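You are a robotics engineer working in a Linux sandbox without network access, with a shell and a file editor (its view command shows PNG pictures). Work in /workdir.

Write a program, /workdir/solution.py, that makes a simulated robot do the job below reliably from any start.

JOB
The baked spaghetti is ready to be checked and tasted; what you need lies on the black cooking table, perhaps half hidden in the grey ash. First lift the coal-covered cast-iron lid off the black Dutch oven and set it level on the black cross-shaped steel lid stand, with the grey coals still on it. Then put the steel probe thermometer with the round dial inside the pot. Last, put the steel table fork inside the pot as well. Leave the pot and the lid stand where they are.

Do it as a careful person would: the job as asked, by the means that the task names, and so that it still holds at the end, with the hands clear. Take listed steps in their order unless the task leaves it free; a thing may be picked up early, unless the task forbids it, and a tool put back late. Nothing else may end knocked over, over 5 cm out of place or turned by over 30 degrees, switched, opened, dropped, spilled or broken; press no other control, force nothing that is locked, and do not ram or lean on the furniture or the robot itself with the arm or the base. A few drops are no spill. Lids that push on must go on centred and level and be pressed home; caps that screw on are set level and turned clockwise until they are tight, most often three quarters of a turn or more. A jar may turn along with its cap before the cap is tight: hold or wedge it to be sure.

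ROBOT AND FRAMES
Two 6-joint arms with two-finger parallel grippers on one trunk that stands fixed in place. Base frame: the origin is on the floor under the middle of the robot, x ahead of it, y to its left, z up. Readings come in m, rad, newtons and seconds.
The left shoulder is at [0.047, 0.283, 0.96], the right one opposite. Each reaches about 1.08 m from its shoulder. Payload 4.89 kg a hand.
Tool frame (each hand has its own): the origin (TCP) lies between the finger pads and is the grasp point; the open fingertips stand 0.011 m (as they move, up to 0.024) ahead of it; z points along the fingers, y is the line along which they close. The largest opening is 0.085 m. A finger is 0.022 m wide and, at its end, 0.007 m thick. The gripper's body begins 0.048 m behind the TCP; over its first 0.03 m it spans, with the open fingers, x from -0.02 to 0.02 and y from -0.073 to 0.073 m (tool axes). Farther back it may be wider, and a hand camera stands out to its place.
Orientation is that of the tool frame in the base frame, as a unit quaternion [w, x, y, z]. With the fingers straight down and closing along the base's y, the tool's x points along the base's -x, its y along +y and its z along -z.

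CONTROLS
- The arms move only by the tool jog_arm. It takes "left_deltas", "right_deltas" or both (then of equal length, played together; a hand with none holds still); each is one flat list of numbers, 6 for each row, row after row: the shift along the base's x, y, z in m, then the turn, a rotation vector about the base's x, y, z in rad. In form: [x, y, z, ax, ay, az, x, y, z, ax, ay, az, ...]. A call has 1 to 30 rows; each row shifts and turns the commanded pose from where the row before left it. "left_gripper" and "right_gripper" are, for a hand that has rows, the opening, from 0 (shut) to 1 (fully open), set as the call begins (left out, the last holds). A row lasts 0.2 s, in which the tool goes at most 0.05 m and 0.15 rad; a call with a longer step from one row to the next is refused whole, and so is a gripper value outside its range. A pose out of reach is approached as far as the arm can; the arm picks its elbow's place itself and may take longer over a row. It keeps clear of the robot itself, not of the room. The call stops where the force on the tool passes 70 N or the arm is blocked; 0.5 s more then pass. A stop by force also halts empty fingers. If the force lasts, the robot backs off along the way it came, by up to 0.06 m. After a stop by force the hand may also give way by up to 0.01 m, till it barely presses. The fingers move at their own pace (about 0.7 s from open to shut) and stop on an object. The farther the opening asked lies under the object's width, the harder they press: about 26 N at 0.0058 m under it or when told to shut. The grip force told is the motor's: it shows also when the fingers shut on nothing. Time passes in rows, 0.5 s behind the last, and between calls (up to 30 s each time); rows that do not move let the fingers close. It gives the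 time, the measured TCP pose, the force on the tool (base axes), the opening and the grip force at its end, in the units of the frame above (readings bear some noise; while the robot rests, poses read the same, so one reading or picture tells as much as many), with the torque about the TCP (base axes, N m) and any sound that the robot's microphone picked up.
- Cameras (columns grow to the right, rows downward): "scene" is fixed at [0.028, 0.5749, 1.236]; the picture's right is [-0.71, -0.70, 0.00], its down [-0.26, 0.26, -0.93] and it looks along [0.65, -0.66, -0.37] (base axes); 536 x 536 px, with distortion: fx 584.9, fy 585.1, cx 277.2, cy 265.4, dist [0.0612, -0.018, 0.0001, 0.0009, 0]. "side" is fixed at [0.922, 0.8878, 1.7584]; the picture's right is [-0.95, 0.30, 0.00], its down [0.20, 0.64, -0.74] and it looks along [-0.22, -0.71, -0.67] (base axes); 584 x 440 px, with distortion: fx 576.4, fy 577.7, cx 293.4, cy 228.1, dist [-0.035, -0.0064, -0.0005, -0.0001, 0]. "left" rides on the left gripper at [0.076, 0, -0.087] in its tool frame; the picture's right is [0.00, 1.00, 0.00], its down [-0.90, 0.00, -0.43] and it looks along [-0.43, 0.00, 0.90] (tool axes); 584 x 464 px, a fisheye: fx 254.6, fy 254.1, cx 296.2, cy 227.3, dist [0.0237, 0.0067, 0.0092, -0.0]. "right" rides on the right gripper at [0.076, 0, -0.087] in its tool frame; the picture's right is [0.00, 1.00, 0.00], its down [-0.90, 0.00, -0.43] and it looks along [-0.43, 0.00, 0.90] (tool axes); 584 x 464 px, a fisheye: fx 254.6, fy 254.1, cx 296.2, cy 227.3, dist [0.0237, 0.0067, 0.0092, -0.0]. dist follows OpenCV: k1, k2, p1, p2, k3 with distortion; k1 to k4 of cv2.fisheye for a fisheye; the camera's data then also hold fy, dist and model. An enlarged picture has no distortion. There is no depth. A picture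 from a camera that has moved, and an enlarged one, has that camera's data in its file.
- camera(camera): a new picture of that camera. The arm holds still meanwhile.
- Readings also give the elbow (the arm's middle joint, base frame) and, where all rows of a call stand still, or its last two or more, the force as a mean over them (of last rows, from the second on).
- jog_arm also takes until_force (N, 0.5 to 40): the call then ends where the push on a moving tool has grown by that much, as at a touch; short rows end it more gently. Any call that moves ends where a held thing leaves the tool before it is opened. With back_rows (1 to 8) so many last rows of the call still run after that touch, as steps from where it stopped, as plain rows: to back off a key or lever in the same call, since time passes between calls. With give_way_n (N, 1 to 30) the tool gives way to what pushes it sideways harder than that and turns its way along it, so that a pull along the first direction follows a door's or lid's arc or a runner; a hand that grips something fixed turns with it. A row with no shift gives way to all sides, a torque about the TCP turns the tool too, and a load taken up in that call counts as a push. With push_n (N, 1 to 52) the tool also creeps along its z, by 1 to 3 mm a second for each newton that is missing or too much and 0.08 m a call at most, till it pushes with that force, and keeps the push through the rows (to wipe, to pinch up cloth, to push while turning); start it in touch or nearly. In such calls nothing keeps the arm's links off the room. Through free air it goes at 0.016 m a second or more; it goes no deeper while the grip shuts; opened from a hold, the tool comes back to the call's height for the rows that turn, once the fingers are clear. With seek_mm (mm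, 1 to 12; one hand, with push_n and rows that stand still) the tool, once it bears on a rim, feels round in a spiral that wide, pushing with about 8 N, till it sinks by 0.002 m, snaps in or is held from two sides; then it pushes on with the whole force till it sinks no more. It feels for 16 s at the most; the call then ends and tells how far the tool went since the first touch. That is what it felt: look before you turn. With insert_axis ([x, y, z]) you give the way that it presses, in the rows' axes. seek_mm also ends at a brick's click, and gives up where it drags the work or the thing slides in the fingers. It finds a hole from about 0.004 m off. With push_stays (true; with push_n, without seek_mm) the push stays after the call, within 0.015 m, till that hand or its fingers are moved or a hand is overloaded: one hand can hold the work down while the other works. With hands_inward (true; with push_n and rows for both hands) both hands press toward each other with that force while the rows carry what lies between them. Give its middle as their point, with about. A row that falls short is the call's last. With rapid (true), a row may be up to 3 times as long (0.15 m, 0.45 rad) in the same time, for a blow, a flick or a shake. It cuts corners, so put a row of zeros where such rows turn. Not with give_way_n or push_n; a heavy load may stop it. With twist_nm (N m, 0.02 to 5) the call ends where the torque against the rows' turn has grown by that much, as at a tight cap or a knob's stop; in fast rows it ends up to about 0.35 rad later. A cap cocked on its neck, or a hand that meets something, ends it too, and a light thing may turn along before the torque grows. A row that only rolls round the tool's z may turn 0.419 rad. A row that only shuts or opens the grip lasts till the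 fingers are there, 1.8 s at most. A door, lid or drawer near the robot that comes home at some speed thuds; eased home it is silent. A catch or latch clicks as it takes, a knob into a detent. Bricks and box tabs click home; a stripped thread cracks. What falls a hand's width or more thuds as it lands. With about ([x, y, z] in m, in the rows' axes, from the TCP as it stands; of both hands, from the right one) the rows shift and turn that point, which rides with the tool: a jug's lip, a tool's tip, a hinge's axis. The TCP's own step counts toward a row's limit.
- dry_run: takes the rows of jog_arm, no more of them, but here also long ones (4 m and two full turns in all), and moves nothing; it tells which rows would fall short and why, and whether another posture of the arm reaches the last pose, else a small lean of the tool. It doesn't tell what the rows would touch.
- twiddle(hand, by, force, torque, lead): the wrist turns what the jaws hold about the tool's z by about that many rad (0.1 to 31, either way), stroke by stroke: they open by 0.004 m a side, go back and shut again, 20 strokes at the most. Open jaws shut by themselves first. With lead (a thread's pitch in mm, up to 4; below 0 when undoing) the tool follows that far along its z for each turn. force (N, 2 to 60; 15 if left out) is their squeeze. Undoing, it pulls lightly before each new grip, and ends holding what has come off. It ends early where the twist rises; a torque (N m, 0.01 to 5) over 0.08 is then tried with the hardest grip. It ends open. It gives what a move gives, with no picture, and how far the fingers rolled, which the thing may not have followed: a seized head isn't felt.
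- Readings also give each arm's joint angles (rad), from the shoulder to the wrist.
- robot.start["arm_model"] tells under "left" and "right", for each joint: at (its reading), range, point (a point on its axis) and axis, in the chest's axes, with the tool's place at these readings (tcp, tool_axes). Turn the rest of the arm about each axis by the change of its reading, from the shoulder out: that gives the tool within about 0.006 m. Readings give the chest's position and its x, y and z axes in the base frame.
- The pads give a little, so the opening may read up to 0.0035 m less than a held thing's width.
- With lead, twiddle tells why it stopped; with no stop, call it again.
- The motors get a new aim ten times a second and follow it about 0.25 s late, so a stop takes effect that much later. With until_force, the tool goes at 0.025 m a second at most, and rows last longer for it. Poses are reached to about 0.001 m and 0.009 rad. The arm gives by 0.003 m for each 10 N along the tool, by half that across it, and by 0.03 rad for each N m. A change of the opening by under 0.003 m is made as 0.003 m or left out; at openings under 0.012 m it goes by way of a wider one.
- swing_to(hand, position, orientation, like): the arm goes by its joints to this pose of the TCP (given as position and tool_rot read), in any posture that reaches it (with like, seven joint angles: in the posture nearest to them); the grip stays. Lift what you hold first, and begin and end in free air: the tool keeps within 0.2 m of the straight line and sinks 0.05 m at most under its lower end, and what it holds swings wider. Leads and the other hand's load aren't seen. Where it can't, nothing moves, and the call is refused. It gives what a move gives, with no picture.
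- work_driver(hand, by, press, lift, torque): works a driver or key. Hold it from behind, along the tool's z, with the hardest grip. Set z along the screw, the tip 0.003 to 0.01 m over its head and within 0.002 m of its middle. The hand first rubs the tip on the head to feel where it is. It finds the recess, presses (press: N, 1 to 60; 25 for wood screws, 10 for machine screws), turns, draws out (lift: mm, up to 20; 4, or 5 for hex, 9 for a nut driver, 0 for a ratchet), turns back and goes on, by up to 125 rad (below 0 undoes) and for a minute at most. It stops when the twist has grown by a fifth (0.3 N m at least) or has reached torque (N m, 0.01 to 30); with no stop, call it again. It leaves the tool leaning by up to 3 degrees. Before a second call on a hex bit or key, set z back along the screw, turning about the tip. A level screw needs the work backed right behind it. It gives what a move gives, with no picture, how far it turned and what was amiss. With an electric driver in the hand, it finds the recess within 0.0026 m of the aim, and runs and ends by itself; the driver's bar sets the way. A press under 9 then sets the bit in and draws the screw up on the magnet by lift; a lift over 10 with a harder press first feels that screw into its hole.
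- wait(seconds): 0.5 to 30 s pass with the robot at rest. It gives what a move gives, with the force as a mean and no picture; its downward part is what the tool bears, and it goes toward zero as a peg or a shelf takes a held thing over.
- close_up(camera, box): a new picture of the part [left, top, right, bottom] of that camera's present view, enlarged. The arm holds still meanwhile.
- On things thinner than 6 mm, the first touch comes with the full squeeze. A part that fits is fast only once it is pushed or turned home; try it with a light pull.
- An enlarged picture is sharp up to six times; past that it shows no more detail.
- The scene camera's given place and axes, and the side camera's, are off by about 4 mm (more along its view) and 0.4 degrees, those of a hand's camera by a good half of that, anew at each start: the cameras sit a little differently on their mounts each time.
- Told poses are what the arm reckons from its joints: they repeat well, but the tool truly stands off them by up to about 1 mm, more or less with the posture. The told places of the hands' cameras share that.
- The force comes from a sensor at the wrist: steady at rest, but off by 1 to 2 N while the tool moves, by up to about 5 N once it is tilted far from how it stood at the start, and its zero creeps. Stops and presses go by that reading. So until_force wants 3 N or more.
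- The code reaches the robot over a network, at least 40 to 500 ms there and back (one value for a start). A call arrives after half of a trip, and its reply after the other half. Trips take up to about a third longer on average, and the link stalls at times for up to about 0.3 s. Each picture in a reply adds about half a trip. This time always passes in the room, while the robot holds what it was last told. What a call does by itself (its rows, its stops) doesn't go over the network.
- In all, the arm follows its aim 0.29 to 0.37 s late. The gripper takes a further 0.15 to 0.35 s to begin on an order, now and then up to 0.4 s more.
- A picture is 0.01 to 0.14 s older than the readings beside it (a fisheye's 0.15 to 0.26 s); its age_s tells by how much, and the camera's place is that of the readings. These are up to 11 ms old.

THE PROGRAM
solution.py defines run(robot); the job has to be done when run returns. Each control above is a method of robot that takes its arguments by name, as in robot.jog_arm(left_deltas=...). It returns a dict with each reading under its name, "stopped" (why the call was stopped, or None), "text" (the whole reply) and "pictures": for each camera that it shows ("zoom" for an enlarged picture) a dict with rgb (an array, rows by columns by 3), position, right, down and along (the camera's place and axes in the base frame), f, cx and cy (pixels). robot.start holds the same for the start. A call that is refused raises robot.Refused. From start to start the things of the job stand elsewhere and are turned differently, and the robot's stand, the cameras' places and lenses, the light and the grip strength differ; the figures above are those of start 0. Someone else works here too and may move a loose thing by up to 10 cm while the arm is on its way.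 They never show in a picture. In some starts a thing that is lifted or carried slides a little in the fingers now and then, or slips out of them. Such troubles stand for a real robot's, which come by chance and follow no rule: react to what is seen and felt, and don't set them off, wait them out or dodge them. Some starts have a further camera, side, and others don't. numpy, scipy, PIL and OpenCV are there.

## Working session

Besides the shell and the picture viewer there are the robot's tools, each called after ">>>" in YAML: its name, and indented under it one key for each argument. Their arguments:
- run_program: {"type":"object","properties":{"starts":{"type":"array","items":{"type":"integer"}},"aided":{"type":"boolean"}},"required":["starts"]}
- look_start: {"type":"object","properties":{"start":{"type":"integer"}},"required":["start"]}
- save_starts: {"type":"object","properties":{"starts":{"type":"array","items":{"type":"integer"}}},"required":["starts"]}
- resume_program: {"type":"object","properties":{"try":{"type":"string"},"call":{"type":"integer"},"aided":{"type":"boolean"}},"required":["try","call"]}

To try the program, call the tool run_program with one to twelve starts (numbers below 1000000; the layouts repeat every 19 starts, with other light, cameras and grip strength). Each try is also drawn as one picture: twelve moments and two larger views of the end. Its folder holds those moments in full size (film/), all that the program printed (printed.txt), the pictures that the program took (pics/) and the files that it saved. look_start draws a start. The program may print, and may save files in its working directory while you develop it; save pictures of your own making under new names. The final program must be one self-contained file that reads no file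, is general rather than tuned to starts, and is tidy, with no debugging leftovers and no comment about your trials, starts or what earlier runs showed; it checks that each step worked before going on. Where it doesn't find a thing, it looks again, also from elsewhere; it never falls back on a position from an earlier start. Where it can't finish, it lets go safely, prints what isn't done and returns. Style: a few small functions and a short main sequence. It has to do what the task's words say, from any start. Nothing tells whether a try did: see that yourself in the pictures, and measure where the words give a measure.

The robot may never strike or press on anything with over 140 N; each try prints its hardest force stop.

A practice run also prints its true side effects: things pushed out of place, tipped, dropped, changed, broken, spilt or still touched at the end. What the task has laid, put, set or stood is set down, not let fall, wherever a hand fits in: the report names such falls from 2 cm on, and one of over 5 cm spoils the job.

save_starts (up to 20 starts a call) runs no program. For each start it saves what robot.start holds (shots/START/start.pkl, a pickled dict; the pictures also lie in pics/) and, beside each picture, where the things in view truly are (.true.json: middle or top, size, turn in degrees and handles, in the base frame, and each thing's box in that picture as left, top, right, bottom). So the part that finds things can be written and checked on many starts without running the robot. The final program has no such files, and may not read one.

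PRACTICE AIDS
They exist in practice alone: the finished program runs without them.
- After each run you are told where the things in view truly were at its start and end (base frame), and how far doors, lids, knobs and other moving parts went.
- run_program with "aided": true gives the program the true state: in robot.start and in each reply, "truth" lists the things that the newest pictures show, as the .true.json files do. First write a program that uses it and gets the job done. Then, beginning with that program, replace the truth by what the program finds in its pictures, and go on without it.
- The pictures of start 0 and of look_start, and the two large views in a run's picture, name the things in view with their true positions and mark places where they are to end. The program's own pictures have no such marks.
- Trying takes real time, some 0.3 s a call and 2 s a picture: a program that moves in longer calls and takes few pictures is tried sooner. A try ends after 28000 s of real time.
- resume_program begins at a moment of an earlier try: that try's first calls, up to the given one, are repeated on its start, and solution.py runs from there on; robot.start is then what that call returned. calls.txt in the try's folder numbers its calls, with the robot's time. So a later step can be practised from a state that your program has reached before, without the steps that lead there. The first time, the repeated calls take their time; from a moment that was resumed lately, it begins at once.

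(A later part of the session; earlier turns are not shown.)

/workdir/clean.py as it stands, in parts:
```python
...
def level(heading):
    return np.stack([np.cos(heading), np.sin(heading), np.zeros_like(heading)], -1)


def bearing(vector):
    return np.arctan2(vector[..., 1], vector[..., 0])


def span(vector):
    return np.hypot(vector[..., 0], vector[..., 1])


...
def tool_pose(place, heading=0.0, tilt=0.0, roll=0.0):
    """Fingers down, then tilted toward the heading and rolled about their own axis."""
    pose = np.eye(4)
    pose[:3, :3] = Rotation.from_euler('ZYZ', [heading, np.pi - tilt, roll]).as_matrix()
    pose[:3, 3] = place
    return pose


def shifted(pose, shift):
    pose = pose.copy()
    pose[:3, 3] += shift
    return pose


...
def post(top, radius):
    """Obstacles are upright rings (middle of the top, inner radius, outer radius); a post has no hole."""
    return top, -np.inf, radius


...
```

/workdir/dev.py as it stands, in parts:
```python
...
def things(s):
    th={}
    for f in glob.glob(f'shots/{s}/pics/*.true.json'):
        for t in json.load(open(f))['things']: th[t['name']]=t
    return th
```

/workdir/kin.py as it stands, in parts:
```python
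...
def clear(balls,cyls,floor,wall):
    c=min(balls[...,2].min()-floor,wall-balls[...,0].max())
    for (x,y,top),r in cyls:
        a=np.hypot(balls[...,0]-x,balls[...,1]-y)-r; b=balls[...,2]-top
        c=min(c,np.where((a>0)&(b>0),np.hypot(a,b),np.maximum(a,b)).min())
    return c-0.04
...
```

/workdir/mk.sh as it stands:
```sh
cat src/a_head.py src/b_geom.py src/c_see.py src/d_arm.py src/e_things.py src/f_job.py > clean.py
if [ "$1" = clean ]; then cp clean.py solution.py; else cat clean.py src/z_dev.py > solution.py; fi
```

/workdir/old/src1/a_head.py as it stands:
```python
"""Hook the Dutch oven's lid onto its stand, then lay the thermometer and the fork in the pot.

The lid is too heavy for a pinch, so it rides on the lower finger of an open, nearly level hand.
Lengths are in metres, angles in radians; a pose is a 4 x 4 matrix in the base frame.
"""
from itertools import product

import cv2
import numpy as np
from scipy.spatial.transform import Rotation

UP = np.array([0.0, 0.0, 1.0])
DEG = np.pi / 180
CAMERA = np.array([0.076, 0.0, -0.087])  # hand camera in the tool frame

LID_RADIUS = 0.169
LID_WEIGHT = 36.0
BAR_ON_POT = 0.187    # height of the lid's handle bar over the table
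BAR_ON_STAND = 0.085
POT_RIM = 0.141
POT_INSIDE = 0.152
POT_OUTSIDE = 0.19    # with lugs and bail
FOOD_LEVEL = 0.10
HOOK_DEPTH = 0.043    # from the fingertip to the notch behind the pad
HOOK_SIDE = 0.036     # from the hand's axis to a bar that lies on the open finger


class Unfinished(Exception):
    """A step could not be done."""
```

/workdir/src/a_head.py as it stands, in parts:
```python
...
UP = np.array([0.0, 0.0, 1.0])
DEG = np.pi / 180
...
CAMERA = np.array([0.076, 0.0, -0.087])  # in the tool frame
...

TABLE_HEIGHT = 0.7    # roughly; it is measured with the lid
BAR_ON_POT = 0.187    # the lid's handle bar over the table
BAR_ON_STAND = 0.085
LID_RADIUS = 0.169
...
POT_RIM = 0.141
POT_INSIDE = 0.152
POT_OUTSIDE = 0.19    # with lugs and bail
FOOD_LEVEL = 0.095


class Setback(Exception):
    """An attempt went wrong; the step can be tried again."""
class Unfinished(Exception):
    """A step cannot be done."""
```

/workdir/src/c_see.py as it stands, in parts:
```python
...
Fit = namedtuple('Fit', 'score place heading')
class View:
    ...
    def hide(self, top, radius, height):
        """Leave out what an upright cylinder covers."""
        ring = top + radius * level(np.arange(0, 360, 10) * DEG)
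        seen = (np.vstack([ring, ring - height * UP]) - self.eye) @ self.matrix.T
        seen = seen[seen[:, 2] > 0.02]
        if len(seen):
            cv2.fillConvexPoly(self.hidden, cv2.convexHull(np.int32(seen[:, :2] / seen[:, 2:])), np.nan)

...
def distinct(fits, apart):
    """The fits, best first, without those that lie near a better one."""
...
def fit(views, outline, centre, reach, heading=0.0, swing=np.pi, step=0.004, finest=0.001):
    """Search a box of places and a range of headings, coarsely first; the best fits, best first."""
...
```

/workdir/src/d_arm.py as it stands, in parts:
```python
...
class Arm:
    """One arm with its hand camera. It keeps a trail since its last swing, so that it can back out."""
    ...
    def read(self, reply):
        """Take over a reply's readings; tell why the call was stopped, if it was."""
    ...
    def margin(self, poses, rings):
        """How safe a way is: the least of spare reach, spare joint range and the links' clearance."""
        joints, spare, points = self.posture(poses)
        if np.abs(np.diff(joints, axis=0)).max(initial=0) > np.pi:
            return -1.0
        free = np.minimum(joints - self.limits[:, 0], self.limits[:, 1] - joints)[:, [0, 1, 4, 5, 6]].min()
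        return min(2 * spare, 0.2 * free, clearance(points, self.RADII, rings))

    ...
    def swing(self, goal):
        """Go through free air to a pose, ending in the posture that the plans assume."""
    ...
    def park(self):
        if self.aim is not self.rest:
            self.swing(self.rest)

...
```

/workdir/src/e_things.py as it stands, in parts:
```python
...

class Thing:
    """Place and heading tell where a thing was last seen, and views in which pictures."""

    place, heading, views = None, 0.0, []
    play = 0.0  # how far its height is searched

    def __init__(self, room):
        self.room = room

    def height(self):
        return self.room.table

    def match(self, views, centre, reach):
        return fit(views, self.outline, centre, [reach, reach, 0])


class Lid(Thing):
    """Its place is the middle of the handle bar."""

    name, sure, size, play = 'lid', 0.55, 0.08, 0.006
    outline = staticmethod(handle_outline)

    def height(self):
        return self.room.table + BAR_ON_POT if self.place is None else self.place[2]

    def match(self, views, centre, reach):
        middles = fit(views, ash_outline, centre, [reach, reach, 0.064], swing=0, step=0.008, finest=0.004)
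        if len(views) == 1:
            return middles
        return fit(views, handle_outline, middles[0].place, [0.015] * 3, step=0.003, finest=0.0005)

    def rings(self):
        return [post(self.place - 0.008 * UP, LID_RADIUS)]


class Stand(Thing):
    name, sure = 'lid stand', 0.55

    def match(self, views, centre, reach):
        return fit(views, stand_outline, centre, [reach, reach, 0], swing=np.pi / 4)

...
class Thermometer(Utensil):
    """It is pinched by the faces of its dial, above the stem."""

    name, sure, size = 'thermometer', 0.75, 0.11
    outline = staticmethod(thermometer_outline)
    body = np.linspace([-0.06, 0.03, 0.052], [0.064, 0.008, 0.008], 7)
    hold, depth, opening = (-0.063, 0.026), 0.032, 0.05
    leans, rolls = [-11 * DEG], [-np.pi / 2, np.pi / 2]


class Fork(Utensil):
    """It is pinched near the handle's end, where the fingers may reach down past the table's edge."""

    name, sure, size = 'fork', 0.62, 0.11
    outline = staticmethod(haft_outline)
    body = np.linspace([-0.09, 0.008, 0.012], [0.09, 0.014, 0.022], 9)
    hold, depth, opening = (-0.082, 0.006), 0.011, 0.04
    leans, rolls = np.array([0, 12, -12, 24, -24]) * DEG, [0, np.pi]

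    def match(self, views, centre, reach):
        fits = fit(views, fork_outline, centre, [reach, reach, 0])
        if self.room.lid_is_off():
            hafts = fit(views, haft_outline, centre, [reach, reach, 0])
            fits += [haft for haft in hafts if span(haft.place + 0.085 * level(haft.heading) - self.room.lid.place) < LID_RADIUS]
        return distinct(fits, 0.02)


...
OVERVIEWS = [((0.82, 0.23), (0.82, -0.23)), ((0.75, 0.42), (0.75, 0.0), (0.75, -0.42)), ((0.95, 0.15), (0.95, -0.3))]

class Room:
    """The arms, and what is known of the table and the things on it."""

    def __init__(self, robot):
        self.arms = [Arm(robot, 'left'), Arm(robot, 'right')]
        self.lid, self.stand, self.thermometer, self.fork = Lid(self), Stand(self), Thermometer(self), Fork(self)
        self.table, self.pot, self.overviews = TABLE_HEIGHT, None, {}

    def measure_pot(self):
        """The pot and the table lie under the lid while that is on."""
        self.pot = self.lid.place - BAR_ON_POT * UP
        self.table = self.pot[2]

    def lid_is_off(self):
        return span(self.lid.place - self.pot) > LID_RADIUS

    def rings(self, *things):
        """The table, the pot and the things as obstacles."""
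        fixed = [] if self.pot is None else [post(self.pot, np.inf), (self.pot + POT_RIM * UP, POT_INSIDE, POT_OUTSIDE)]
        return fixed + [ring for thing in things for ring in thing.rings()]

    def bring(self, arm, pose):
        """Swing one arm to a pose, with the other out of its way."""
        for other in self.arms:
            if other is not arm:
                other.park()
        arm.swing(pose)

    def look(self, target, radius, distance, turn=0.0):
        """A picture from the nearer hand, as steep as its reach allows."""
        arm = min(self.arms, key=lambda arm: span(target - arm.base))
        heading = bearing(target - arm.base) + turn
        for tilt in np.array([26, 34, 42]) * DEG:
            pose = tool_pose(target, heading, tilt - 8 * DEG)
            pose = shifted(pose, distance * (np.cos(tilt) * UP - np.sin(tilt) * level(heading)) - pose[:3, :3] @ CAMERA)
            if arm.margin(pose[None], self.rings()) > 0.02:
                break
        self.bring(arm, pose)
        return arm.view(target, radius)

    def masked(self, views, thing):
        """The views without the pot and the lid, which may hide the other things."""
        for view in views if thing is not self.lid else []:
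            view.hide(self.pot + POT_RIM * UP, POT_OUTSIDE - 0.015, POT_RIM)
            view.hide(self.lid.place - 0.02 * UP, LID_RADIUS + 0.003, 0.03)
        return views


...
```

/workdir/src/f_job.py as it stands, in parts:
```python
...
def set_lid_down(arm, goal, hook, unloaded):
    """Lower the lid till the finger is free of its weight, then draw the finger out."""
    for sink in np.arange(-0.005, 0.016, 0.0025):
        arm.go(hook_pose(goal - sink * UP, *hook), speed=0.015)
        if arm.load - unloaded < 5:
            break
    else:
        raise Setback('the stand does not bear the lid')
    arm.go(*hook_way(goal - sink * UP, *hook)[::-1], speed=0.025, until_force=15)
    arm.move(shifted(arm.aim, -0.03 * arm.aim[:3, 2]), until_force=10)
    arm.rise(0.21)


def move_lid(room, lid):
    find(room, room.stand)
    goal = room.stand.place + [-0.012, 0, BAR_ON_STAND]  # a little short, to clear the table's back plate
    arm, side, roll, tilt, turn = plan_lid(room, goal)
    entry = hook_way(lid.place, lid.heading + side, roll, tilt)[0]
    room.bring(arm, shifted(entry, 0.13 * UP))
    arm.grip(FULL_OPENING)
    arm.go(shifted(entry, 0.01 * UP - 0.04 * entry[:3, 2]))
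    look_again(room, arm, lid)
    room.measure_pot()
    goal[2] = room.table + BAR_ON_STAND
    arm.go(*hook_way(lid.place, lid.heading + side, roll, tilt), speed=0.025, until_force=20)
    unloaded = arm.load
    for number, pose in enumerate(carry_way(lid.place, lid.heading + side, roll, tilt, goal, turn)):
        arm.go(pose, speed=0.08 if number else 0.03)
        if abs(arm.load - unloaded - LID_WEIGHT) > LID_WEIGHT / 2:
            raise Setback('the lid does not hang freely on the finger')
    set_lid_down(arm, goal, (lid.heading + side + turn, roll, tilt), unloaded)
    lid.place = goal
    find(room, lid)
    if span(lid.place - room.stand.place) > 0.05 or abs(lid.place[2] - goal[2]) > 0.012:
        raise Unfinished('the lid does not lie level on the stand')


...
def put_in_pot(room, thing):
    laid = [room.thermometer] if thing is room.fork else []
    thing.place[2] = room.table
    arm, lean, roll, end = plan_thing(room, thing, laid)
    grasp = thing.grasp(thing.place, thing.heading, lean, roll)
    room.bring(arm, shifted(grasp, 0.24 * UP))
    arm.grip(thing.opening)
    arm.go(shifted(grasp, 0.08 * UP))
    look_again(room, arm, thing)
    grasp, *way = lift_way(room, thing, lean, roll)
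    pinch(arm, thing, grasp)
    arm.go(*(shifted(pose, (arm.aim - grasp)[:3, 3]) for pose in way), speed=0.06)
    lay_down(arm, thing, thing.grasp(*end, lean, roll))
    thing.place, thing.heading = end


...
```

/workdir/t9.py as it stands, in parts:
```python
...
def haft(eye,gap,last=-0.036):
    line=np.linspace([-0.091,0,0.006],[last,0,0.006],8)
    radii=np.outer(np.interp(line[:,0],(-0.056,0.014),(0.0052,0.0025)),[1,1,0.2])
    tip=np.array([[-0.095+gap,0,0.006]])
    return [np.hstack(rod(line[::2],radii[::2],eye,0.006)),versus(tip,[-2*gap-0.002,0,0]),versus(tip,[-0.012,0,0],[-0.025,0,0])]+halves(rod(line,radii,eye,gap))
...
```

```bash
cd /workdir; grep -h REFUSED runs/025_*/trace.txt runs/024_*/trace.txt | sort | uniq -c | sort -rn | head; cp -r src old/src2
python3 - <<'E'
import re
def sub(f,a,b):
    s=open(f).read(); assert s.count(a)==1,(f,a,s.count(a)); open(f,'w').write(s.replace(a,b))
sub('src/a_head.py',"TABLE_HEIGHT = 0.7    # roughly; it is measured with the lid\n","TABLE_HEIGHT = 0.7\nTABLE_DEPTH = 0.42\n")
s=open('src/e_things.py').read()
s=s[:s.index('class Thing:')]+'''class Thing:
    """Place and heading tell where a thing was last seen, and views in which pictures."""

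    place, heading, views = None, 0.0, []
    height, symmetry = TABLE_HEIGHT, 1

    def __init__(self, room):
        self.room = room

    def match(self, views, centre, reach, outline=None):
        """Two views never agree exactly, so with two the height is left free."""
        box = [reach, reach, 0.008 * (len(views) > 1)]
        return fit(views, outline or self.outline, centre, box, swing=np.pi / self.symmetry)

    def take(self, found):
        self.place, self.heading = np.array([*found.place[:2], self.height]), found.heading


class Lid(Thing):
    """Its place is the middle of the handle bar."""

    name, sure, size = 'lid', 0.65, 0.08
    height = TABLE_HEIGHT + BAR_ON_POT
    outline = staticmethod(handle_outline)

    def match(self, views, centre, reach):
        middles = fit(views, ash_outline, centre, [reach, reach, 0.064], swing=0, step=0.008, finest=0.004)
        if len(views) == 1:
            return middles
        return fit(views, handle_outline, middles[0].place, [0.015] * 3, step=0.003, finest=0.0005)

    def take(self, found):
        self.height = found.place[2]
        super().take(found)

    def rings(self):
        return [post(self.place - 0.008 * UP, LID_RADIUS)]


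class Stand(Thing):
    name, sure, symmetry = 'lid stand', 0.62, 4
    outline = staticmethod(stand_outline)

'''+s[s.index("    def rings(self):\n        spots"):]
open('src/e_things.py','w').write(s)
f='src/e_things.py'
sub(f,"'thermometer', 0.75, 0.11","'thermometer', 0.8, 0.11")
sub(f,"'fork', 0.62, 0.11","'fork', 0.7, 0.11")
sub(f,'''        fits = fit(views, fork_outline, centre, [reach, reach, 0])
        if self.room.lid_is_off():
            hafts = fit(views, haft_outline, centre, [reach, reach, 0])
            fits += [haft for haft in hafts if span(haft.place + 0.085 * level(haft.heading) - self.room.lid.place) < LID_RADIUS]
''','''        fits = super().match(views, centre, reach, fork_outline)
        if self.room.lid_is_off():
            fits += [haft for haft in super().match(views, centre, reach)
                     if span(haft.place + 0.085 * level(haft.heading) - self.room.lid.place) < LID_RADIUS]
''')
s=open(f).read()
s=s[:s.index('class Room:')]+'''class Room:
    """The arms, and what is known of the things on the table."""

    def __init__(self, robot):
        self.arms = [Arm(robot, 'left'), Arm(robot, 'right')]
        self.lid, self.stand, self.thermometer, self.fork = Lid(self), Stand(self), Thermometer(self), Fork(self)
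        self.pot, self.overviews = None, {}

    def locate_pot(self):
        """The pot stands under the lid while that is on."""
        self.pot = np.array([*self.lid.place[:2], TABLE_HEIGHT])

    def lid_is_off(self):
        return span(self.lid.place - self.pot) > LID_RADIUS

    def on_table(self, place):
        return self.pot is None or abs(place[0] - self.pot[0]) < TABLE_DEPTH - POT_INSIDE

    def rings(self, *things):
        """The table, the pot and the things as obstacles."""
        fixed = [] if self.pot is None else [post(self.pot, np.inf), (self.pot + POT_RIM * UP, POT_INSIDE, POT_OUTSIDE)]
        return fixed + [ring for thing in things for ring in thing.rings()]

    def bring(self, arm, pose):
        """Swing one arm to a pose, with the other out of its way."""
        for other in self.arms:
            if other is not arm:
                other.park()
        arm.swing(pose)

    def look(self, target, radius, height, turn=0.0):
        """A picture from that height over the target, by the nearer hand, as steep as its reach allows."""
        arm = min(self.arms, key=lambda arm: span(target - arm.base))
        heading = bearing(target - arm.base) + turn
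        for tilt in np.array([26, 32, 38, 44, 50]) * DEG:
            pose = tool_pose(target, heading, tilt - 8 * DEG)
            pose = shifted(pose, height * (UP - np.tan(tilt) * level(heading)) - pose[:3, :3] @ CAMERA)
            if arm.margin(pose[None], self.rings()) > 0.02:
                break
        self.bring(arm, pose)
        return arm.view(target, radius)

    def masked(self, views, thing):
        """The views without the pot and the lid, which may hide the other things."""
        for view in views if thing is not self.lid else []:
            view.hide(self.pot + POT_RIM * UP, POT_OUTSIDE - 0.015, POT_RIM)
            view.hide(self.lid.place - 0.02 * UP, LID_RADIUS + 0.003, 0.03)
        return views


def guesses(room, thing):
    """Where to look for a thing: where it was, then at its likeliest places in one overview after another."""
    if thing.place is not None:
        yield thing.place
        room.overviews.clear()
    for spots in OVERVIEWS:
        fits = []
        for spot in spots:
            if spot not in room.overviews:
                room.overviews[spot] = room.look(np.array([*spot, TABLE_HEIGHT + 0.05]), 0.4, 0.54)
            fits += thing.match(room.masked([room.overviews[spot]], thing), np.array([*spot, thing.height]), 0.38)
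        yield from [found.place for found in distinct(fits, 0.08) if room.on_table(found.place)][:3]


def find(room, thing):
    """Look at each guess from two sides. A match that is only fair counts once other guesses have proved worse."""
    best = Fit(0.0, None, None)
    height = max(0.33, VIEW_LEVEL - thing.height)
    for number, guess in enumerate(guesses(room, thing)):
        views = room.masked([room.look(guess, 0.18, height, turn * DEG) for turn in (-50, 50)], thing)
        found = thing.match(views, guess, 0.1)[0]
        if found.score > best.score:
            best, thing.views = found, views
        if best.score > thing.sure - 0.025 * min(number, 5):
            return thing.take(best)
    raise Unfinished(f'the {thing.name} was not found')


def look_again(room, arm, thing):
    """From just before the thing, make sure that it is still there, and sharpen its place."""
    near = room.masked([arm.view(thing.place, thing.size)], thing)
    seen = fit(near, thing.outline, thing.place, [0.016, 0.016, 0], thing.heading, 0.12, step=0.002)[0]
    if seen.score < 0.45 or span(seen.place - thing.place) > 0.008:
        raise Setback(f'the {thing.name} is not where it was')
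    if thing is room.lid:
        seen = fit(thing.views + near, thing.outline, thing.place, [0.006] * 3, thing.heading, 0.06, 0.001, 0.0005)[0]
    thing.take(seen)


'''
open(f,'w').write(s)
sub('src/a_head.py',"FOOD_LEVEL = 0.095\n","FOOD_LEVEL = 0.095\nVIEW_LEVEL = 1.12     # a camera this high has its hand clear of the pot and the railing\n")
f='src/f_job.py'
sub(f,"    room.measure_pot()\n    goal[2] = room.table + BAR_ON_STAND\n","    room.locate_pot()\n")
sub(f,"        room.measure_pot()\n","        room.locate_pot()\n")
sub(f,"    thing.place[2] = room.table\n","")
sub(f,"    lid.place = goal\n","    lid.take(Fit(1.0, goal, lid.heading + turn))\n")
sub(f,"np.arange(-0.005, 0.016, 0.0025)","np.arange(-0.0075, 0.016, 0.0025)")
sub('t2.py','measure_pot','locate_pot')
E
sh mk.sh; python3 t2.py 2>&1 | tail -20
```

```text
      8 REFUSED swing_to it found no way there; nothing moved
0 lid 0.008 r [-90.  90.  60. 115.] | th 0.007 [-0.  0.] r [-11. -90.] [0.04 0.  ] -90 | fo 0.011 [-0.044  0.122] r [12.  0.] [-0.03  0.03] 75 2s
1 lid 0.027 l [ 90. -90.  66.   0.] | th 0.025 [-0.  0.] l [-11. -90.] [0.03 0.03] -90 | fo 0.005 [-0.044  0.122] l [0. 0.] [-0.03 -0.03] -45 1s
2 lid 0.011 r [-90.  90.  60. -60.] | th 0.025 [-0.  0.] r [-11. -90.] [0.04 0.  ] -90 | fo 0.002 [-0.044  0.122] l [12.  0.] [-0.03 -0.03] -60 2s
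3 lid 0.014 r [-90.  90.  60. 110.] | th 0.025 [-0.  0.] r [-11. -90.] [0.04 0.  ] -90 | fo 0.011 [-0.044  0.122] r [12.  0.] [-0.03  0.03] 75 2s
4 lid 0.018 r [-90. -90.  60.  25.] | th 0.025 [-0.  0.] r [-11. -90.] [0.04 0.  ] -90 | fo 0.011 [-0.044  0.122] r [12.  0.] [-0.03  0.03] 75 2s
5 lid 0.027 l [-90. -90.  66.   0.] | th 0.025 [-0.  0.] r [-11. -90.] [0.04 0.  ] -90 | fo 0.006 [-0.044  0.122] r [12.  0.] [-0.03  0.03] 75 1s
6 lid 0.013 r [-90.  90.  60. -65.] | th 0.025 [-0.  0.] r [-11. -90.] [0.04 0.  ] -90 | fo 0.011 [-0.044  0.122] r [12.  0.] [-0.03  0.03] 75 2s
7 lid 0.017 r [90. 90. 60. 30.] | th 0.025 [-0.  0.] r [-11. -90.] [0.04 0.  ] -90 | fo 0.011 [-0.044  0.122] r [12.  0.] [-0.03  0.03] 75 2s
8 lid 0.022 r [90. 90. 63. 15.] | th 0.016 [-0.009  0.003] r [-11. -90.] [0.04 0.  ] -90 | fo 0.011 [-0.007  0.019] r [0. 0.] [-0.03  0.03] 75 3s
9 lid 0.015 r [90. 90. 60. 30.] | th 0.025 [-0.  0.] r [-11. -90.] [-0.03  0.03] -90 | fo 0.012 [-0.044  0.122] r [12.  0.] [0.04 0.  ] 60 2s
10 lid 0.004 l [ 90. -90.  63.   0.] | th -0.009 [-0.  0.] r [-11. -90.] [-0.04  0.  ] 15 | fo -0.008 [-0.044  0.122] l [12.  0.] [0.03 0.03] -30 1s
11 lid 0.023 r [-90. -90.  66.  50.] | th 0.025 [-0.  0.] r [-11. -90.] [0.04 0.  ] -90 | fo 0.011 [-0.044  0.122] r [12.  0.] [-0.03  0.03] 75 2s
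12 lid 0.016 r [-90. -90.  60.  30.] | th 0.025 [-0.  0.] r [-11. -90.] [0.04 0.  ] -90 | fo 0.011 [-0.044  0.122] r [12.  0.] [-0.03  0.03] 75 2s
13 lid 0.022 r [-90.  90.  66. -60.] | th 0.025 [-0.  0.] r [-11. -90.] [0.04 0.  ] -90 | fo 0.011 [-0.044  0.122] r [12.  0.] [-0.03  0.03] 75 2s
14 lid 0.014 r [-90.  90.  60. 115.] | th 0.025 [-0.  0.] r [-11. -90.] [0.04 0.  ] -90 | fo 0.011 [-0.044  0.122] r [12.  0.] [-0.03  0.03] 75 2s
15 lid 0.026 r [-90. -90.  66.  15.] | th 0.025 [-0.  0.] r [-11. -90.] [0.04 0.  ] -90 | fo 0.011 [-0.044  0.122] r [12.  0.] [-0.03  0.03] 75 1s
16 lid 0.023 r [ 90. -90.  66.  50.] | th 0.025 [-0.  0.] r [-11. -90.] [0.04 0.  ] -90 | fo 0.011 [-0.044  0.122] r [12.  0.] [-0.03  0.03] 75 2s
17 lid 0.027 l [ 90. -90.  66.   0.] | th 0.025 [-0.  0.] r [-11. -90.] [0.04 0.  ] -90 | fo 0.011 [-0.044  0.122] r [12.  0.] [-0.03  0.03] 75 1s
18 lid 0.019 r [-90.  90.  60.  25.] | th 0.025 [-0.  0.] r [-11. -90.] [0.04 0.  ] -90 | fo 0.011 [-0.044  0.122] r [12.  0.] [-0.03  0.03] 75 2s
```

>>> run_program:
  starts: [38,42,48,58]
  aided: true

```text
start 38: the program ran to its end; ended at 270 s after 116 calls; force stops 0; side effects: none; picture: runs/026_start38/film.png
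truly, at the start (base frame, m): dutch oven lid middle [0.78, -0.179, 0.863], turned 91.0 degrees; lid stand top top [0.77, 0.16, 0.737], turned -135.0 degrees; probe thermometer middle [0.57, -0.071, 0.714], turned -90.0 degrees; dutch oven middle [0.782, -0.18, 0.777], turned 91.0 degrees; fork middle [0.61, 0.205, 0.71], turned 0.0 degrees; ashed coal middle [0.65, -0.204, 0.857], turned -106.0 degrees; ashed coal middle [0.657, -0.152, 0.857], turned 153.0 degrees; ashed coal middle [0.696, -0.214, 0.861], turned -76.0 degrees; ashed coal middle [0.689, -0.27, 0.857], turned 163.0 degrees; wire bail middle [0.687, -0.18, 0.835], turned to -0.0 degrees (shut 0.0, open 90.0); ashed coal middle [0.688, -0.094, 0.86], turned -92.0 degrees; ashed coal middle [0.726, -0.136, 0.861], turned -54.0 degrees; ashed coal middle [0.746, -0.225, 0.858], turned 38.0 degrees; ashed coal middle [0.738, -0.301, 0.86], turned -164.0 degrees; ashed coal middle [0.739, -0.058, 0.862], turned -12.0 degrees; ashed coal middle [0.789, -0.256, 0.86], turned -74.0 degrees
truly, at the end (base frame, m): dutch oven lid middle [0.754, 0.165, 0.761], turned -155.0 degrees; lid stand top top [0.77, 0.16, 0.737], turned -135.0 degrees; probe thermometer middle [0.818, -0.18, 0.805], turned -80.0 degrees; dutch oven middle [0.782, -0.18, 0.777], turned 91.0 degrees; fork middle [0.755, -0.149, 0.804], turned 74.0 degrees
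truly, parts that move: wire bail turns from 0 (shut) to 90 (open) degrees: -0 at the start, -0 to -0 on the way, -0 at the end; thermometer needle turns from -83 (shut) to 186 (open) degrees: -0.6 at the start, -0.6 to -0.6 on the way, -0.6 at the end
Done: lid on its stand
Done: thermometer in the pot
Done: fork in the pot

start 42: the program ran to its end; ended at 305 s after 130 calls; force stops 0; side effects: none; picture: runs/026_start42/film.png
truly, at the start (base frame, m): dutch oven lid middle [0.886, -0.323, 0.865], turned 93.0 degrees; lid stand top top [0.87, 0.16, 0.737], turned -135.0 degrees; probe thermometer middle [0.67, -0.071, 0.714], turned -90.0 degrees; dutch oven middle [0.887, -0.324, 0.777], turned 93.0 degrees; fork middle [0.71, 0.205, 0.71], turned 0.0 degrees; ashed coal middle [0.762, -0.301, 0.858], turned 157.0 degrees; ashed coal middle [0.755, -0.353, 0.858], turned -104.0 degrees; ashed coal middle [0.792, -0.241, 0.861], turned -90.0 degrees; ashed coal middle [0.804, -0.361, 0.862], turned -72.0 degrees; wire bail middle [0.792, -0.327, 0.835], turned to -0.0 degrees (shut 0.0, open 90.0); ashed coal middle [0.831, -0.282, 0.863], turned -53.0 degrees; ashed coal middle [0.841, -0.204, 0.863], turned -10.0 degrees
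truly, at the end (base frame, m): dutch oven lid middle [0.862, 0.163, 0.761], turned 118.0 degrees; lid stand top top [0.87, 0.16, 0.737], turned -135.0 degrees; probe thermometer middle [0.914, -0.325, 0.806], turned -88.0 degrees; dutch oven middle [0.887, -0.324, 0.777], turned 93.0 degrees; fork middle [0.859, -0.293, 0.804], turned 74.0 degrees
truly, parts that move: wire bail turns from 0 (shut) to 90 (open) degrees: -0 at the start, -0 to -0 on the way, -0 at the end; thermometer needle turns from -83 (shut) to 186 (open) degrees: -0.6 at the start, -0.6 to -0.6 on the way, -0.6 at the end
Done: lid on its stand
Done: thermometer in the pot
Done: fork in the pot

start 48: the program ran to its end; ended at 282 s after 114 calls; force stops 0; side effects: none; picture: runs/026_start48/film.png
truly, at the start (base frame, m): dutch oven lid middle [0.939, -0.088, 0.868], turned -90.0 degrees; lid stand top top [0.92, 0.26, 0.737], turned -135.0 degrees; probe thermometer middle [0.72, 0.029, 0.714], turned -90.0 degrees; dutch oven middle [0.937, -0.087, 0.777], turned -90.0 degrees; fork middle [0.76, 0.305, 0.71], turned 0.0 degrees
truly, at the end (base frame, m): dutch oven lid middle [0.91, 0.259, 0.761], turned -90.0 degrees; lid stand top top [0.92, 0.26, 0.737], turned -135.0 degrees; probe thermometer middle [0.898, -0.087, 0.809], turned 14.0 degrees; dutch oven middle [0.937, -0.087, 0.777], turned -90.0 degrees; fork middle [0.967, -0.062, 0.805], turned -30.0 degrees
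truly, parts that move: thermometer needle turns from -83 (shut) to 186 (open) degrees: -0.6 at the start, -0.6 to -0.6 on the way, -0.6 at the end; wire bail turns from 0 (shut) to 90 (open) degrees: -0 at the start, -0 to -0 on the way, -0 at the end
Done: lid on its stand
Done: thermometer in the pot
Done: fork in the pot

start 58: the program ran to its end; ended at 295 s after 110 calls; force stops 0; side effects: none; picture: runs/026_start58/film.png
truly, at the start (base frame, m): dutch oven lid middle [0.649, -0.236, 0.863], turned -177.0 degrees; lid stand top top [0.72, 0.26, 0.737], turned -135.0 degrees; probe thermometer middle [0.52, 0.029, 0.714], turned -90.0 degrees; dutch oven middle [0.65, -0.234, 0.777], turned -177.0 degrees; fork middle [0.561, 0.305, 0.71], turned 0.0 degrees; ashed coal middle [0.533, -0.172, 0.858], turned 158.0 degrees; ashed coal middle [0.522, -0.226, 0.856], turned -58.0 degrees; ashed coal middle [0.578, -0.236, 0.861], turned -74.0 degrees; ashed coal middle [0.575, -0.135, 0.86], turned -102.0 degrees; ashed coal middle [0.529, -0.281, 0.862], turned 79.0 degrees; ashed coal middle [0.61, -0.195, 0.858], turned -90.0 degrees; ashed coal middle [0.629, -0.145, 0.859], turned -136.0 degrees; ashed coal middle [0.607, -0.291, 0.861], turned 37.0 degrees; ashed coal middle [0.676, -0.176, 0.86], turned 68.0 degrees; ashed coal middle [0.566, -0.331, 0.86], turned 0.0 degrees; ashed coal middle [0.669, -0.109, 0.858], turned -28.0 degrees
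truly, at the end (base frame, m): dutch oven lid middle [0.708, 0.258, 0.761], turned -177.0 degrees; lid stand top top [0.72, 0.26, 0.737], turned -135.0 degrees; probe thermometer middle [0.677, -0.206, 0.812], turned -90.0 degrees; dutch oven middle [0.65, -0.234, 0.777], turned -177.0 degrees; fork middle [0.618, -0.265, 0.804], turned -46.0 degrees
truly, parts that move: thermometer needle turns from -83 (shut) to 186 (open) degrees: -0.6 at the start, -0.6 to -0.6 on the way, -0.6 at the end; wire bail turns from 0 (shut) to 90 (open) degrees: -0 at the start, -0 to -0 on the way, -0 at the end
Done: lid on its stand
Done: thermometer in the pot
Done: fork in the pot
```

View /workdir/runs/026_start38/film.png

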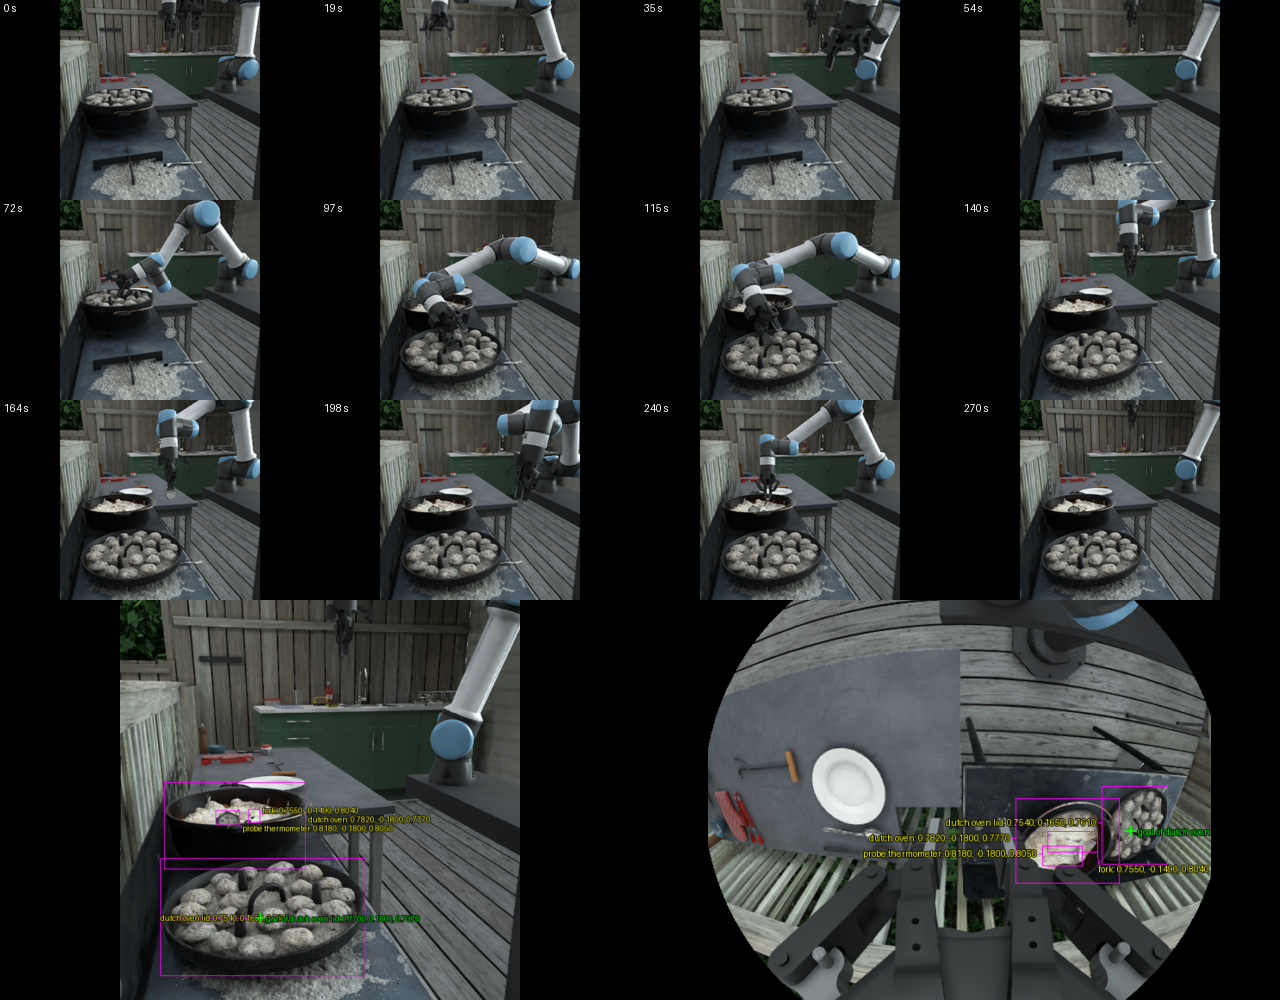

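```bash
cd /workdir; cat runs/026_start38/trace.txt | grep -v swing | cut -c1-150; for s in 42 48 58; do echo == $s; grep -E '^##|fit [23]|REFUSED|MOVED|cpu' runs/026_start$s/trace.txt | cut -c1-110; done
```

```text
   fit 1 pads 0.92 [0.418 0.5   1.22 ] 0
   fit 1 pads 0.92 [ 0.42  -0.495  1.22 ] 0
   fit 1 ash 0.68 [ 0.78  -0.166  0.891] 0 | 0.63 [ 0.74  -0.102  0.927] 0 | 0.56 [0.724 0.19  0.859] 0
   fit 1 ash 0.93 [ 0.784 -0.178  0.871] 0 | 0.53 [0.672 0.146 0.815] 0 | 0.48 [ 0.724 -0.13   0.907] 0
   fit 2 ash 0.96 [ 0.78  -0.178  0.883] 0
   fit 2 handle 0.73 [ 0.78  -0.181  0.881] 92 | 0.41 [ 0.772 -0.162  0.896] -68 | 0.25 [ 0.802 -0.195  0.87 ] -133
## found lid [ 0.78  -0.181  0.881] 92 ERR [-0.  -2.4 -6.2] 1.4
   fit 1 thermometer 0.59 [ 0.552 -0.062  0.7  ] -89 | 0.57 [0.718 0.399 0.7  ] 5 | 0.57 [0.553 0.156 0.7  ] -91
   fit 1 thermometer 0.91 [ 0.569 -0.071  0.7  ] -91 | 0.54 [ 0.783 -0.492  0.7  ] -5 | 0.52 [ 0.568 -0.049  0.7  ] 88
   fit 2 thermometer 0.96 [ 0.57  -0.071  0.697] -91 | 0.53 [ 0.552 -0.067  0.688] -88 | 0.48 [ 0.627 -0.143  0.717] 88
## found thermometer [ 0.57  -0.071  0.7  ] -91 ERR [ 0. -0.  0.] -0.5
   fit 1 fork 0.85 [0.61  0.207 0.7  ] 0 | 0.60 [ 0.553 -0.154  0.7  ] -88 | 0.59 [0.755 0.4   0.7  ] 0
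   fit 1 fork 0.61 [0.553 0.139 0.7  ] 88 | 0.57 [ 0.766 -0.496  0.7  ] 181 | 0.55 [ 0.612 -0.495  0.7  ] -180
   fit 2 fork 0.74 [0.611 0.206 0.697] 0 | 0.47 [0.542 0.207 0.699] 179 | 0.46 [0.553 0.16  0.694] -93
## found fork [0.611 0.206 0.7  ] 0 ERR [1. 1. 0.] 0.0
   fit 1 stand 0.81 [0.766 0.164 0.7  ] 0 | 0.41 [0.767 0.61  0.7  ] -1 | 0.38 [ 0.924 -0.143  0.7  ] -7
   fit 1 stand 0.83 [0.767 0.155 0.7  ] 0 | 0.45 [ 1.027 -0.116  0.7  ] -17 | 0.45 [ 1.006 -0.193  0.7  ] 30
   fit 2 stand 0.78 [0.769 0.162 0.697] 0 | 0.29 [0.685 0.157 0.691] 2 | 0.26 [0.755 0.18  0.691] -14
## found lid stand [0.769 0.162 0.7  ] 0 ERR [-1.  2.  0.] 0.0
## plan lid right [-90.  90.  60. 115.]
 60.0 jog_a r [ 0.758 -0.183  0.954] f [-1.   0.4 -0.7] g 0.0852 
   fit 1 handle 0.78 [ 0.78  -0.179  0.881] 91
   fit 3 handle 0.66 [ 0.78  -0.18   0.883] 92
## again lid [ 0.78  -0.18   0.883] 92 ERR [-0.  -1.4 -4.2] 0.8
 65.2 jog_a r [ 0.787 -0.18   0.919] f [-0.7  0.6 -0.6] g 0.0852 
 68.4 jog_a r [ 0.813 -0.179  0.898] f [-1.3  0.  -1. ] g 0.0852 
 71.9 jog_a r [ 0.825 -0.179  0.895] f [-1.8 -0.3 -0.7] g 0.0852 
 76.5 jog_a r [ 0.828 -0.18   0.951] f [ -1.    0.1 -37.8] g 0.0857 
 83.1 jog_a r [0.793 0.045 0.951] f [ -0.7  -2.2 -38. ] g 0.0857 
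 84.1 jog_a r [0.793 0.046 0.951] f [ -0.6  -2.1 -37.9] g 0.0857 
 90.8 jog_a r [0.734 0.232 0.95 ] f [  0.7  -2.1 -36.7] g 0.0857 
 91.8 jog_a r [0.735 0.232 0.95 ] f [  0.5  -2.3 -36.7] g 0.0857 
 95.6 jog_a r [0.734 0.232 0.816] f [  0.7  -2.  -35.9] g 0.0857 
 97.2 jog_a r [0.735 0.204 0.815] f [  0.2  -1.6 -36.8] g 0.0857 
100.3 jog_a r [0.735 0.204 0.802] f [  0.4  -0.7 -27.6] g 0.0857 
101.7 jog_a r [0.735 0.204 0.802] f [ -0.5   0.4 -21.9] g 0.0852 
103.1 jog_a r [0.735 0.204 0.802] f [ -5.4   0.5 -14.3] g 0.0852 
104.5 jog_a r [0.735 0.204 0.801] f [ -7.3  -0.4 -10.4] g 0.0852 
106.0 jog_a r [0.737 0.203 0.801] f [-3.2 -1.6 -7.6] g 0.0852 
107.4 jog_a r [0.737 0.202 0.796] f [ 0.8 -2.  -0.7] g 0.0852 
108.8 jog_a r [0.737 0.202 0.793] f [-0.1 -1.3  1.3] g 0.0852 
112.2 jog_a r [0.742 0.191 0.796] f [ 0.2 -1.7 -0.7] g 0.0852 
115.5 jog_a r [0.754 0.168 0.817] f [ 0.5 -1.4 -0.6] g 0.0852 
117.7 jog_a r [0.764 0.149 0.837] f [ 1.1 -1.2 -0.5] g 0.0852 
122.3 jog_a r [0.763 0.148 1.046] f [ 0.7 -1.6 -0.8] g 0.0852 
   fit 2 ash 0.96 [0.761 0.166 0.785] 0
   fit 2 handle 0.85 [0.753 0.166 0.782] -156 | 0.29 [0.775 0.175 0.773] -133 | 0.28 [0.741 0.17  0.8  ] 8
## found lid [0.753 0.166 0.782] -156 ERR [-0.5  0.6 -3.4] -0.6
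## plan thermometer right [-11. -90.] [0.04  0.    0.095] -91
139.5 jog_a r [ 0.571 -0.014  0.997] f [0.4 1.1 0.2] g 0.0503 
143.2 jog_a r [ 0.571 -0.014  0.837] f [0.5 0.  0.8] g 0.0503 
   fit 1 thermometer 0.90 [ 0.569 -0.073  0.7  ] -89
## again thermometer [ 0.569 -0.073  0.7  ] -89 ERR [-1. -2.  0.] 0.6
147.3 jog_a r [ 0.569 -0.016  0.787] f [-0.1  0.2  0.1] g 0.0503 
153.2 jog_a r [ 0.568 -0.016  0.757] f [ 0.2 -0.1  0.7] g 0.0503 
156.0 jog_a r [ 0.568 -0.016  0.757] f [0.1 0.  0.4] g 0.0095 
157.2 jog_a r [ 0.568 -0.016  0.764] f [ 0.5  0.3 -0.8] g 0.0095 
158.5 jog_a r [ 0.568 -0.016  0.764] f [ 0.5  0.3 -0.8] g 0.0095 
164.3 jog_a r [ 0.568 -0.016  0.944] f [ 0.6  0.4 -0.7] g 0.0095 
169.7 jog_a r [ 0.821 -0.123  0.945] f [ 0.5  0.5 -0.3] g 0.0095 
171.5 jog_a r [ 0.821 -0.123  0.897] f [0.1 0.  0.2] g 0.0095 
174.6 jog_a r [ 0.821 -0.123  0.872] f [0.4 0.6 0.1] g 0.0095 
180.1 jog_a r [ 0.82  -0.124  0.852] f [1.6 1.1 1.3] g 0.0095 ight hand): the force on the tool changed by as much as was asked; the
182.9 jog_a r [ 0.82  -0.124  0.852] f [ 0.6 -0.1 -0.3] g 0.0304 
187.1 jog_a r [ 0.82  -0.123  1.051] f [0.2 1.  0. ] g 0.0304 
190.1 jog_a r [ 0.82  -0.123  1.051] f [0.2 0.8 0.2] g 0.0 
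193.3 jog_a r [ 0.82  -0.123  1.051] f [ 0.   1.1 -0.2] g 0.0852 
## plan fork right [12.  0.] [-0.028  0.028  0.095] 75
198.5 jog_a r [0.526 0.206 0.957] f [ 0.5  0.7 -0.1] g 0.0405 
202.1 jog_a r [0.527 0.206 0.797] f [-0.1  0.5  0.8] g 0.0405 
   fit 1 haft 0.81 [0.606 0.208 0.7  ] 3
## again fork [0.606 0.208 0.7  ] 3 ERR [-4.  3.  0.] 3.4
206.3 jog_a r [0.522 0.203 0.747] f [0.2 0.9 0.2] g 0.0405 
212.1 jog_a r [0.522 0.203 0.717] f [0.  1.3 0.6] g 0.0405 
214.9 jog_a r [0.522 0.203 0.717] f [-0.2  1.   0.3] g 0.0116 
216.2 jog_a r [0.522 0.203 0.722] f [-0.4  1.  -0.6] g 0.0116 
220.8 jog_a r [0.47  0.322 0.723] f [0.1 0.4 1. ] g 0.0116 
226.6 jog_a r [0.47  0.322 0.903] f [-0.7  0.5 -0.9] g 0.0116 
233.3 jog_a r [ 0.645 -0.052  0.904] f [ 0.3  1.  -0.2] g 0.0116 
238.1 jog_a r [ 0.731 -0.234  0.903] f [-0.1  0.1 -0.1] g 0.0116 
239.9 jog_a r [ 0.731 -0.233  0.856] f [0.3 0.1 0.3] g 0.0116 
242.9 jog_a r [ 0.731 -0.233  0.832] f [ 0.5 -0.2  1.3] g 0.0116 
247.7 jog_a r [ 0.73  -0.234  0.817] f [ 0.4 -0.4  2.1] g 0.0116 ight hand): the force on the tool changed by as much as was asked; the
250.3 jog_a r [ 0.731 -0.234  0.817] f [ 1.2 -0.1  1.6] g 0.0304 
254.6 jog_a r [ 0.73  -0.234  1.016] f [ 0.4  0.4 -0.1] g 0.0304 
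257.4 jog_a r [ 0.73  -0.234  1.016] f [0.3 0.8 0.1] g 0.0 
260.6 jog_a r [ 0.73  -0.234  1.016] f [0.5 0.7 0. ] g 0.0848 
261.8 jog_a r [ 0.73  -0.234  1.016] f [0.6 0.6 0.1] g 0.0848 
264.9 jog_a r [ 0.73  -0.234  1.016] f [0.6 0.7 0.3] g 0.0 
266.1 jog_a r [ 0.73  -0.234  1.016] f [0.7 0.5 0.2] g 0.0 
268.7 jog_a r [ 0.73  -0.234  1.016] f [0.4 0.6 0. ] g 0.0299 
cpu 7
== 42
   fit 2 ash 0.96 [ 0.888 -0.322  0.883] 0
   fit 2 handle 0.80 [ 0.886 -0.324  0.881] 94 | 0.36 [ 0.876 -0.307  0.902] -66 | 0.31 [ 0.904 -0.312  0.873]
## found lid [ 0.886 -0.324  0.881] 94 ERR [ 0.1 -0.9 -7.5] 0.7
   fit 2 thermometer 0.96 [ 0.669 -0.073  0.7  ] -91 | 0.55 [ 0.651 -0.066  0.692] -87 | 0.48 [ 0.652 -0.128  
## found thermometer [ 0.669 -0.073  0.7  ] -91 ERR [-1. -2.  0.] -0.5
   fit 2 fork 0.66 [0.71  0.207 0.703] 0 | 0.56 [0.654 0.098 0.689] 91 | 0.56 [0.654 0.136 0.688] 91
   fit 2 fork 0.45 [1.04  0.457 0.696] -3 | 0.40 [1.057 0.487 0.699] -119 | 0.39 [1.114 0.592 0.702] 62
   fit 2 fork 0.61 [ 0.754 -0.497  0.691] 0 | 0.59 [ 0.842 -0.494  0.691] 2 | 0.55 [ 0.7   -0.496  0.694] 179
## found fork [0.71  0.207 0.7  ] 0 ERR [0. 2. 0.] 0.0
   fit 2 stand 0.80 [0.871 0.161 0.699] 0 | 0.30 [0.887 0.143 0.688] 11 | 0.28 [0.887 0.176 0.698] -13
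## found lid stand [0.871 0.161 0.7  ] 0 ERR [1. 1. 0.] 0.0
## plan lid right [-90.  90.  60.  25.]
   fit 3 handle 0.75 [ 0.886 -0.323  0.886] 93
## again lid [ 0.886 -0.323  0.886] 93 ERR [-0.4 -0.4 -2.5] 0.1
   fit 2 ash 0.96 [0.867 0.161 0.781] 0
   fit 2 handle 0.80 [0.861 0.166 0.784] 119 | 0.27 [0.882 0.149 0.776] -140 | 0.27 [0.864 0.176 0.766] -45
## found lid [0.861 0.166 0.784] 119 ERR [-0.6  2.5 -1.4] 0.6
## plan thermometer right [-11. -90.] [0.04  0.    0.095] -91
## again thermometer [ 0.67  -0.073  0.7  ] -91 ERR [-0. -2.  0.] -0.5
## plan fork right [12.  0.] [-0.028  0.028  0.095] 75
## again fork [0.706 0.207 0.7  ] 2 ERR [-4.  2.  0.] 2.3
cpu 9
== 48
   fit 2 ash 0.96 [ 0.94  -0.09   0.895] 0
   fit 2 handle 0.71 [ 0.938 -0.088  0.891] -90 | 0.32 [ 0.928 -0.082  0.913] 78 | 0.27 [ 0.954 -0.099  0.898]
## found lid [ 0.938 -0.088  0.891] -90 ERR [ 0.1 -0.1 -0.8] -0.2
   fit 2 thermometer 0.96 [0.719 0.028 0.706] -89 | 0.56 [0.702 0.028 0.695] -87 | 0.51 [ 0.695 -0.044  0.712]
## found thermometer [0.719 0.028 0.7  ] -89 ERR [-1. -1.  0.] 0.6
   fit 2 fork 0.74 [0.762 0.305 0.703] 0 | 0.47 [0.693 0.304 0.704] -180 | 0.44 [0.65  0.305 0.7  ] 180
## found fork [0.762 0.305 0.7  ] 0 ERR [2. 0. 0.] 0.0
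   fit 2 stand 0.83 [0.918 0.26  0.704] -1 | 0.30 [0.851 0.257 0.7  ] 5 | 0.29 [0.94  0.275 0.694] -14
## found lid stand [0.918 0.26  0.7  ] -1 ERR [-2.  0.  0.] -1.1
## plan lid left [ 90. -90.  63.   0.]
   fit 3 handle 0.67 [ 0.938 -0.088  0.892] -90
## again lid [ 0.938 -0.088  0.892] -90 ERR [ 0.1  0.4 -0.3] -0.2
   fit 2 ash 0.96 [0.914 0.256 0.789] 0
   fit 2 handle 0.77 [0.909 0.259 0.786] -90 | 0.51 [0.902 0.251 0.808] -95 | 0.29 [0.911 0.236 0.763] -119
## found lid [0.909 0.259 0.786] -90 ERR [-0.5 -0.4  1.4] 0.2
## plan thermometer right [-11. -90.] [-0.04   0.     0.095] 16
## again thermometer [0.721 0.028 0.7  ] -91 ERR [ 1. -1.  0.] -0.5
## plan fork left [12.  0.] [0.028 0.028 0.095] -30
## again fork [0.758 0.308 0.7  ] 2 ERR [-2.  3.  0.] 2.3
cpu 7
== 58
   fit 2 ash 0.96 [ 0.652 -0.234  0.879] 0
   fit 2 handle 0.78 [ 0.649 -0.236  0.888] -177 | 0.35 [ 0.66  -0.226  0.902] -158 | 0.32 [ 0.663 -0.24   0.8
## found lid [ 0.649 -0.236  0.888] -177 ERR [-0.  -0.3  0.6] -0.5
   fit 2 thermometer 0.91 [0.519 0.029 0.704] -91 | 0.58 [0.499 0.026 0.699] -85 | 0.49 [0.498 0.076 0.7  ] 84
## found thermometer [0.519 0.029 0.7  ] -91 ERR [-1. -0.  0.] -0.5
   fit 2 fork 0.71 [0.562 0.305 0.7  ] 0 | 0.47 [0.493 0.304 0.702] -180 | 0.45 [0.453 0.306 0.697] 179
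## found fork [0.562 0.305 0.7  ] 0 ERR [1. 0. 0.] 0.0
   fit 2 stand 0.81 [0.719 0.261 0.7  ] 0 | 0.27 [0.629 0.265 0.698] -3 | 0.25 [0.702 0.316 0.709] -18
## found lid stand [0.719 0.261 0.7  ] 0 ERR [-1.  1.  0.] 0.0
## plan lid left [ 90. -90.  66.   0.]
   fit 3 handle 0.70 [ 0.649 -0.236  0.888] -177
## again lid [ 0.649 -0.236  0.888] -177 ERR [ 0.5 -0.3  0.6] 0.1
   fit 2 ash 0.96 [0.715 0.257 0.785] 0
   fit 2 handle 0.83 [0.708 0.257 0.783] -177 | 0.31 [0.736 0.247 0.795] 154 | 0.31 [0.709 0.274 0.8  ] 38
## found lid [0.708 0.257 0.783] -177 ERR [-0.5 -1.4 -1.9] -0.0
## plan thermometer left [-11. -90.] [0.028 0.028 0.095] -91
## again thermometer [0.521 0.027 0.7  ] -91 ERR [ 1. -2.  0.] -0.5
## plan fork left [0. 0.] [-0.028 -0.028  0.095] -45
## again fork [0.562 0.306 0.7  ] 1 ERR [1. 1. 0.] 1.1
cpu 7
```

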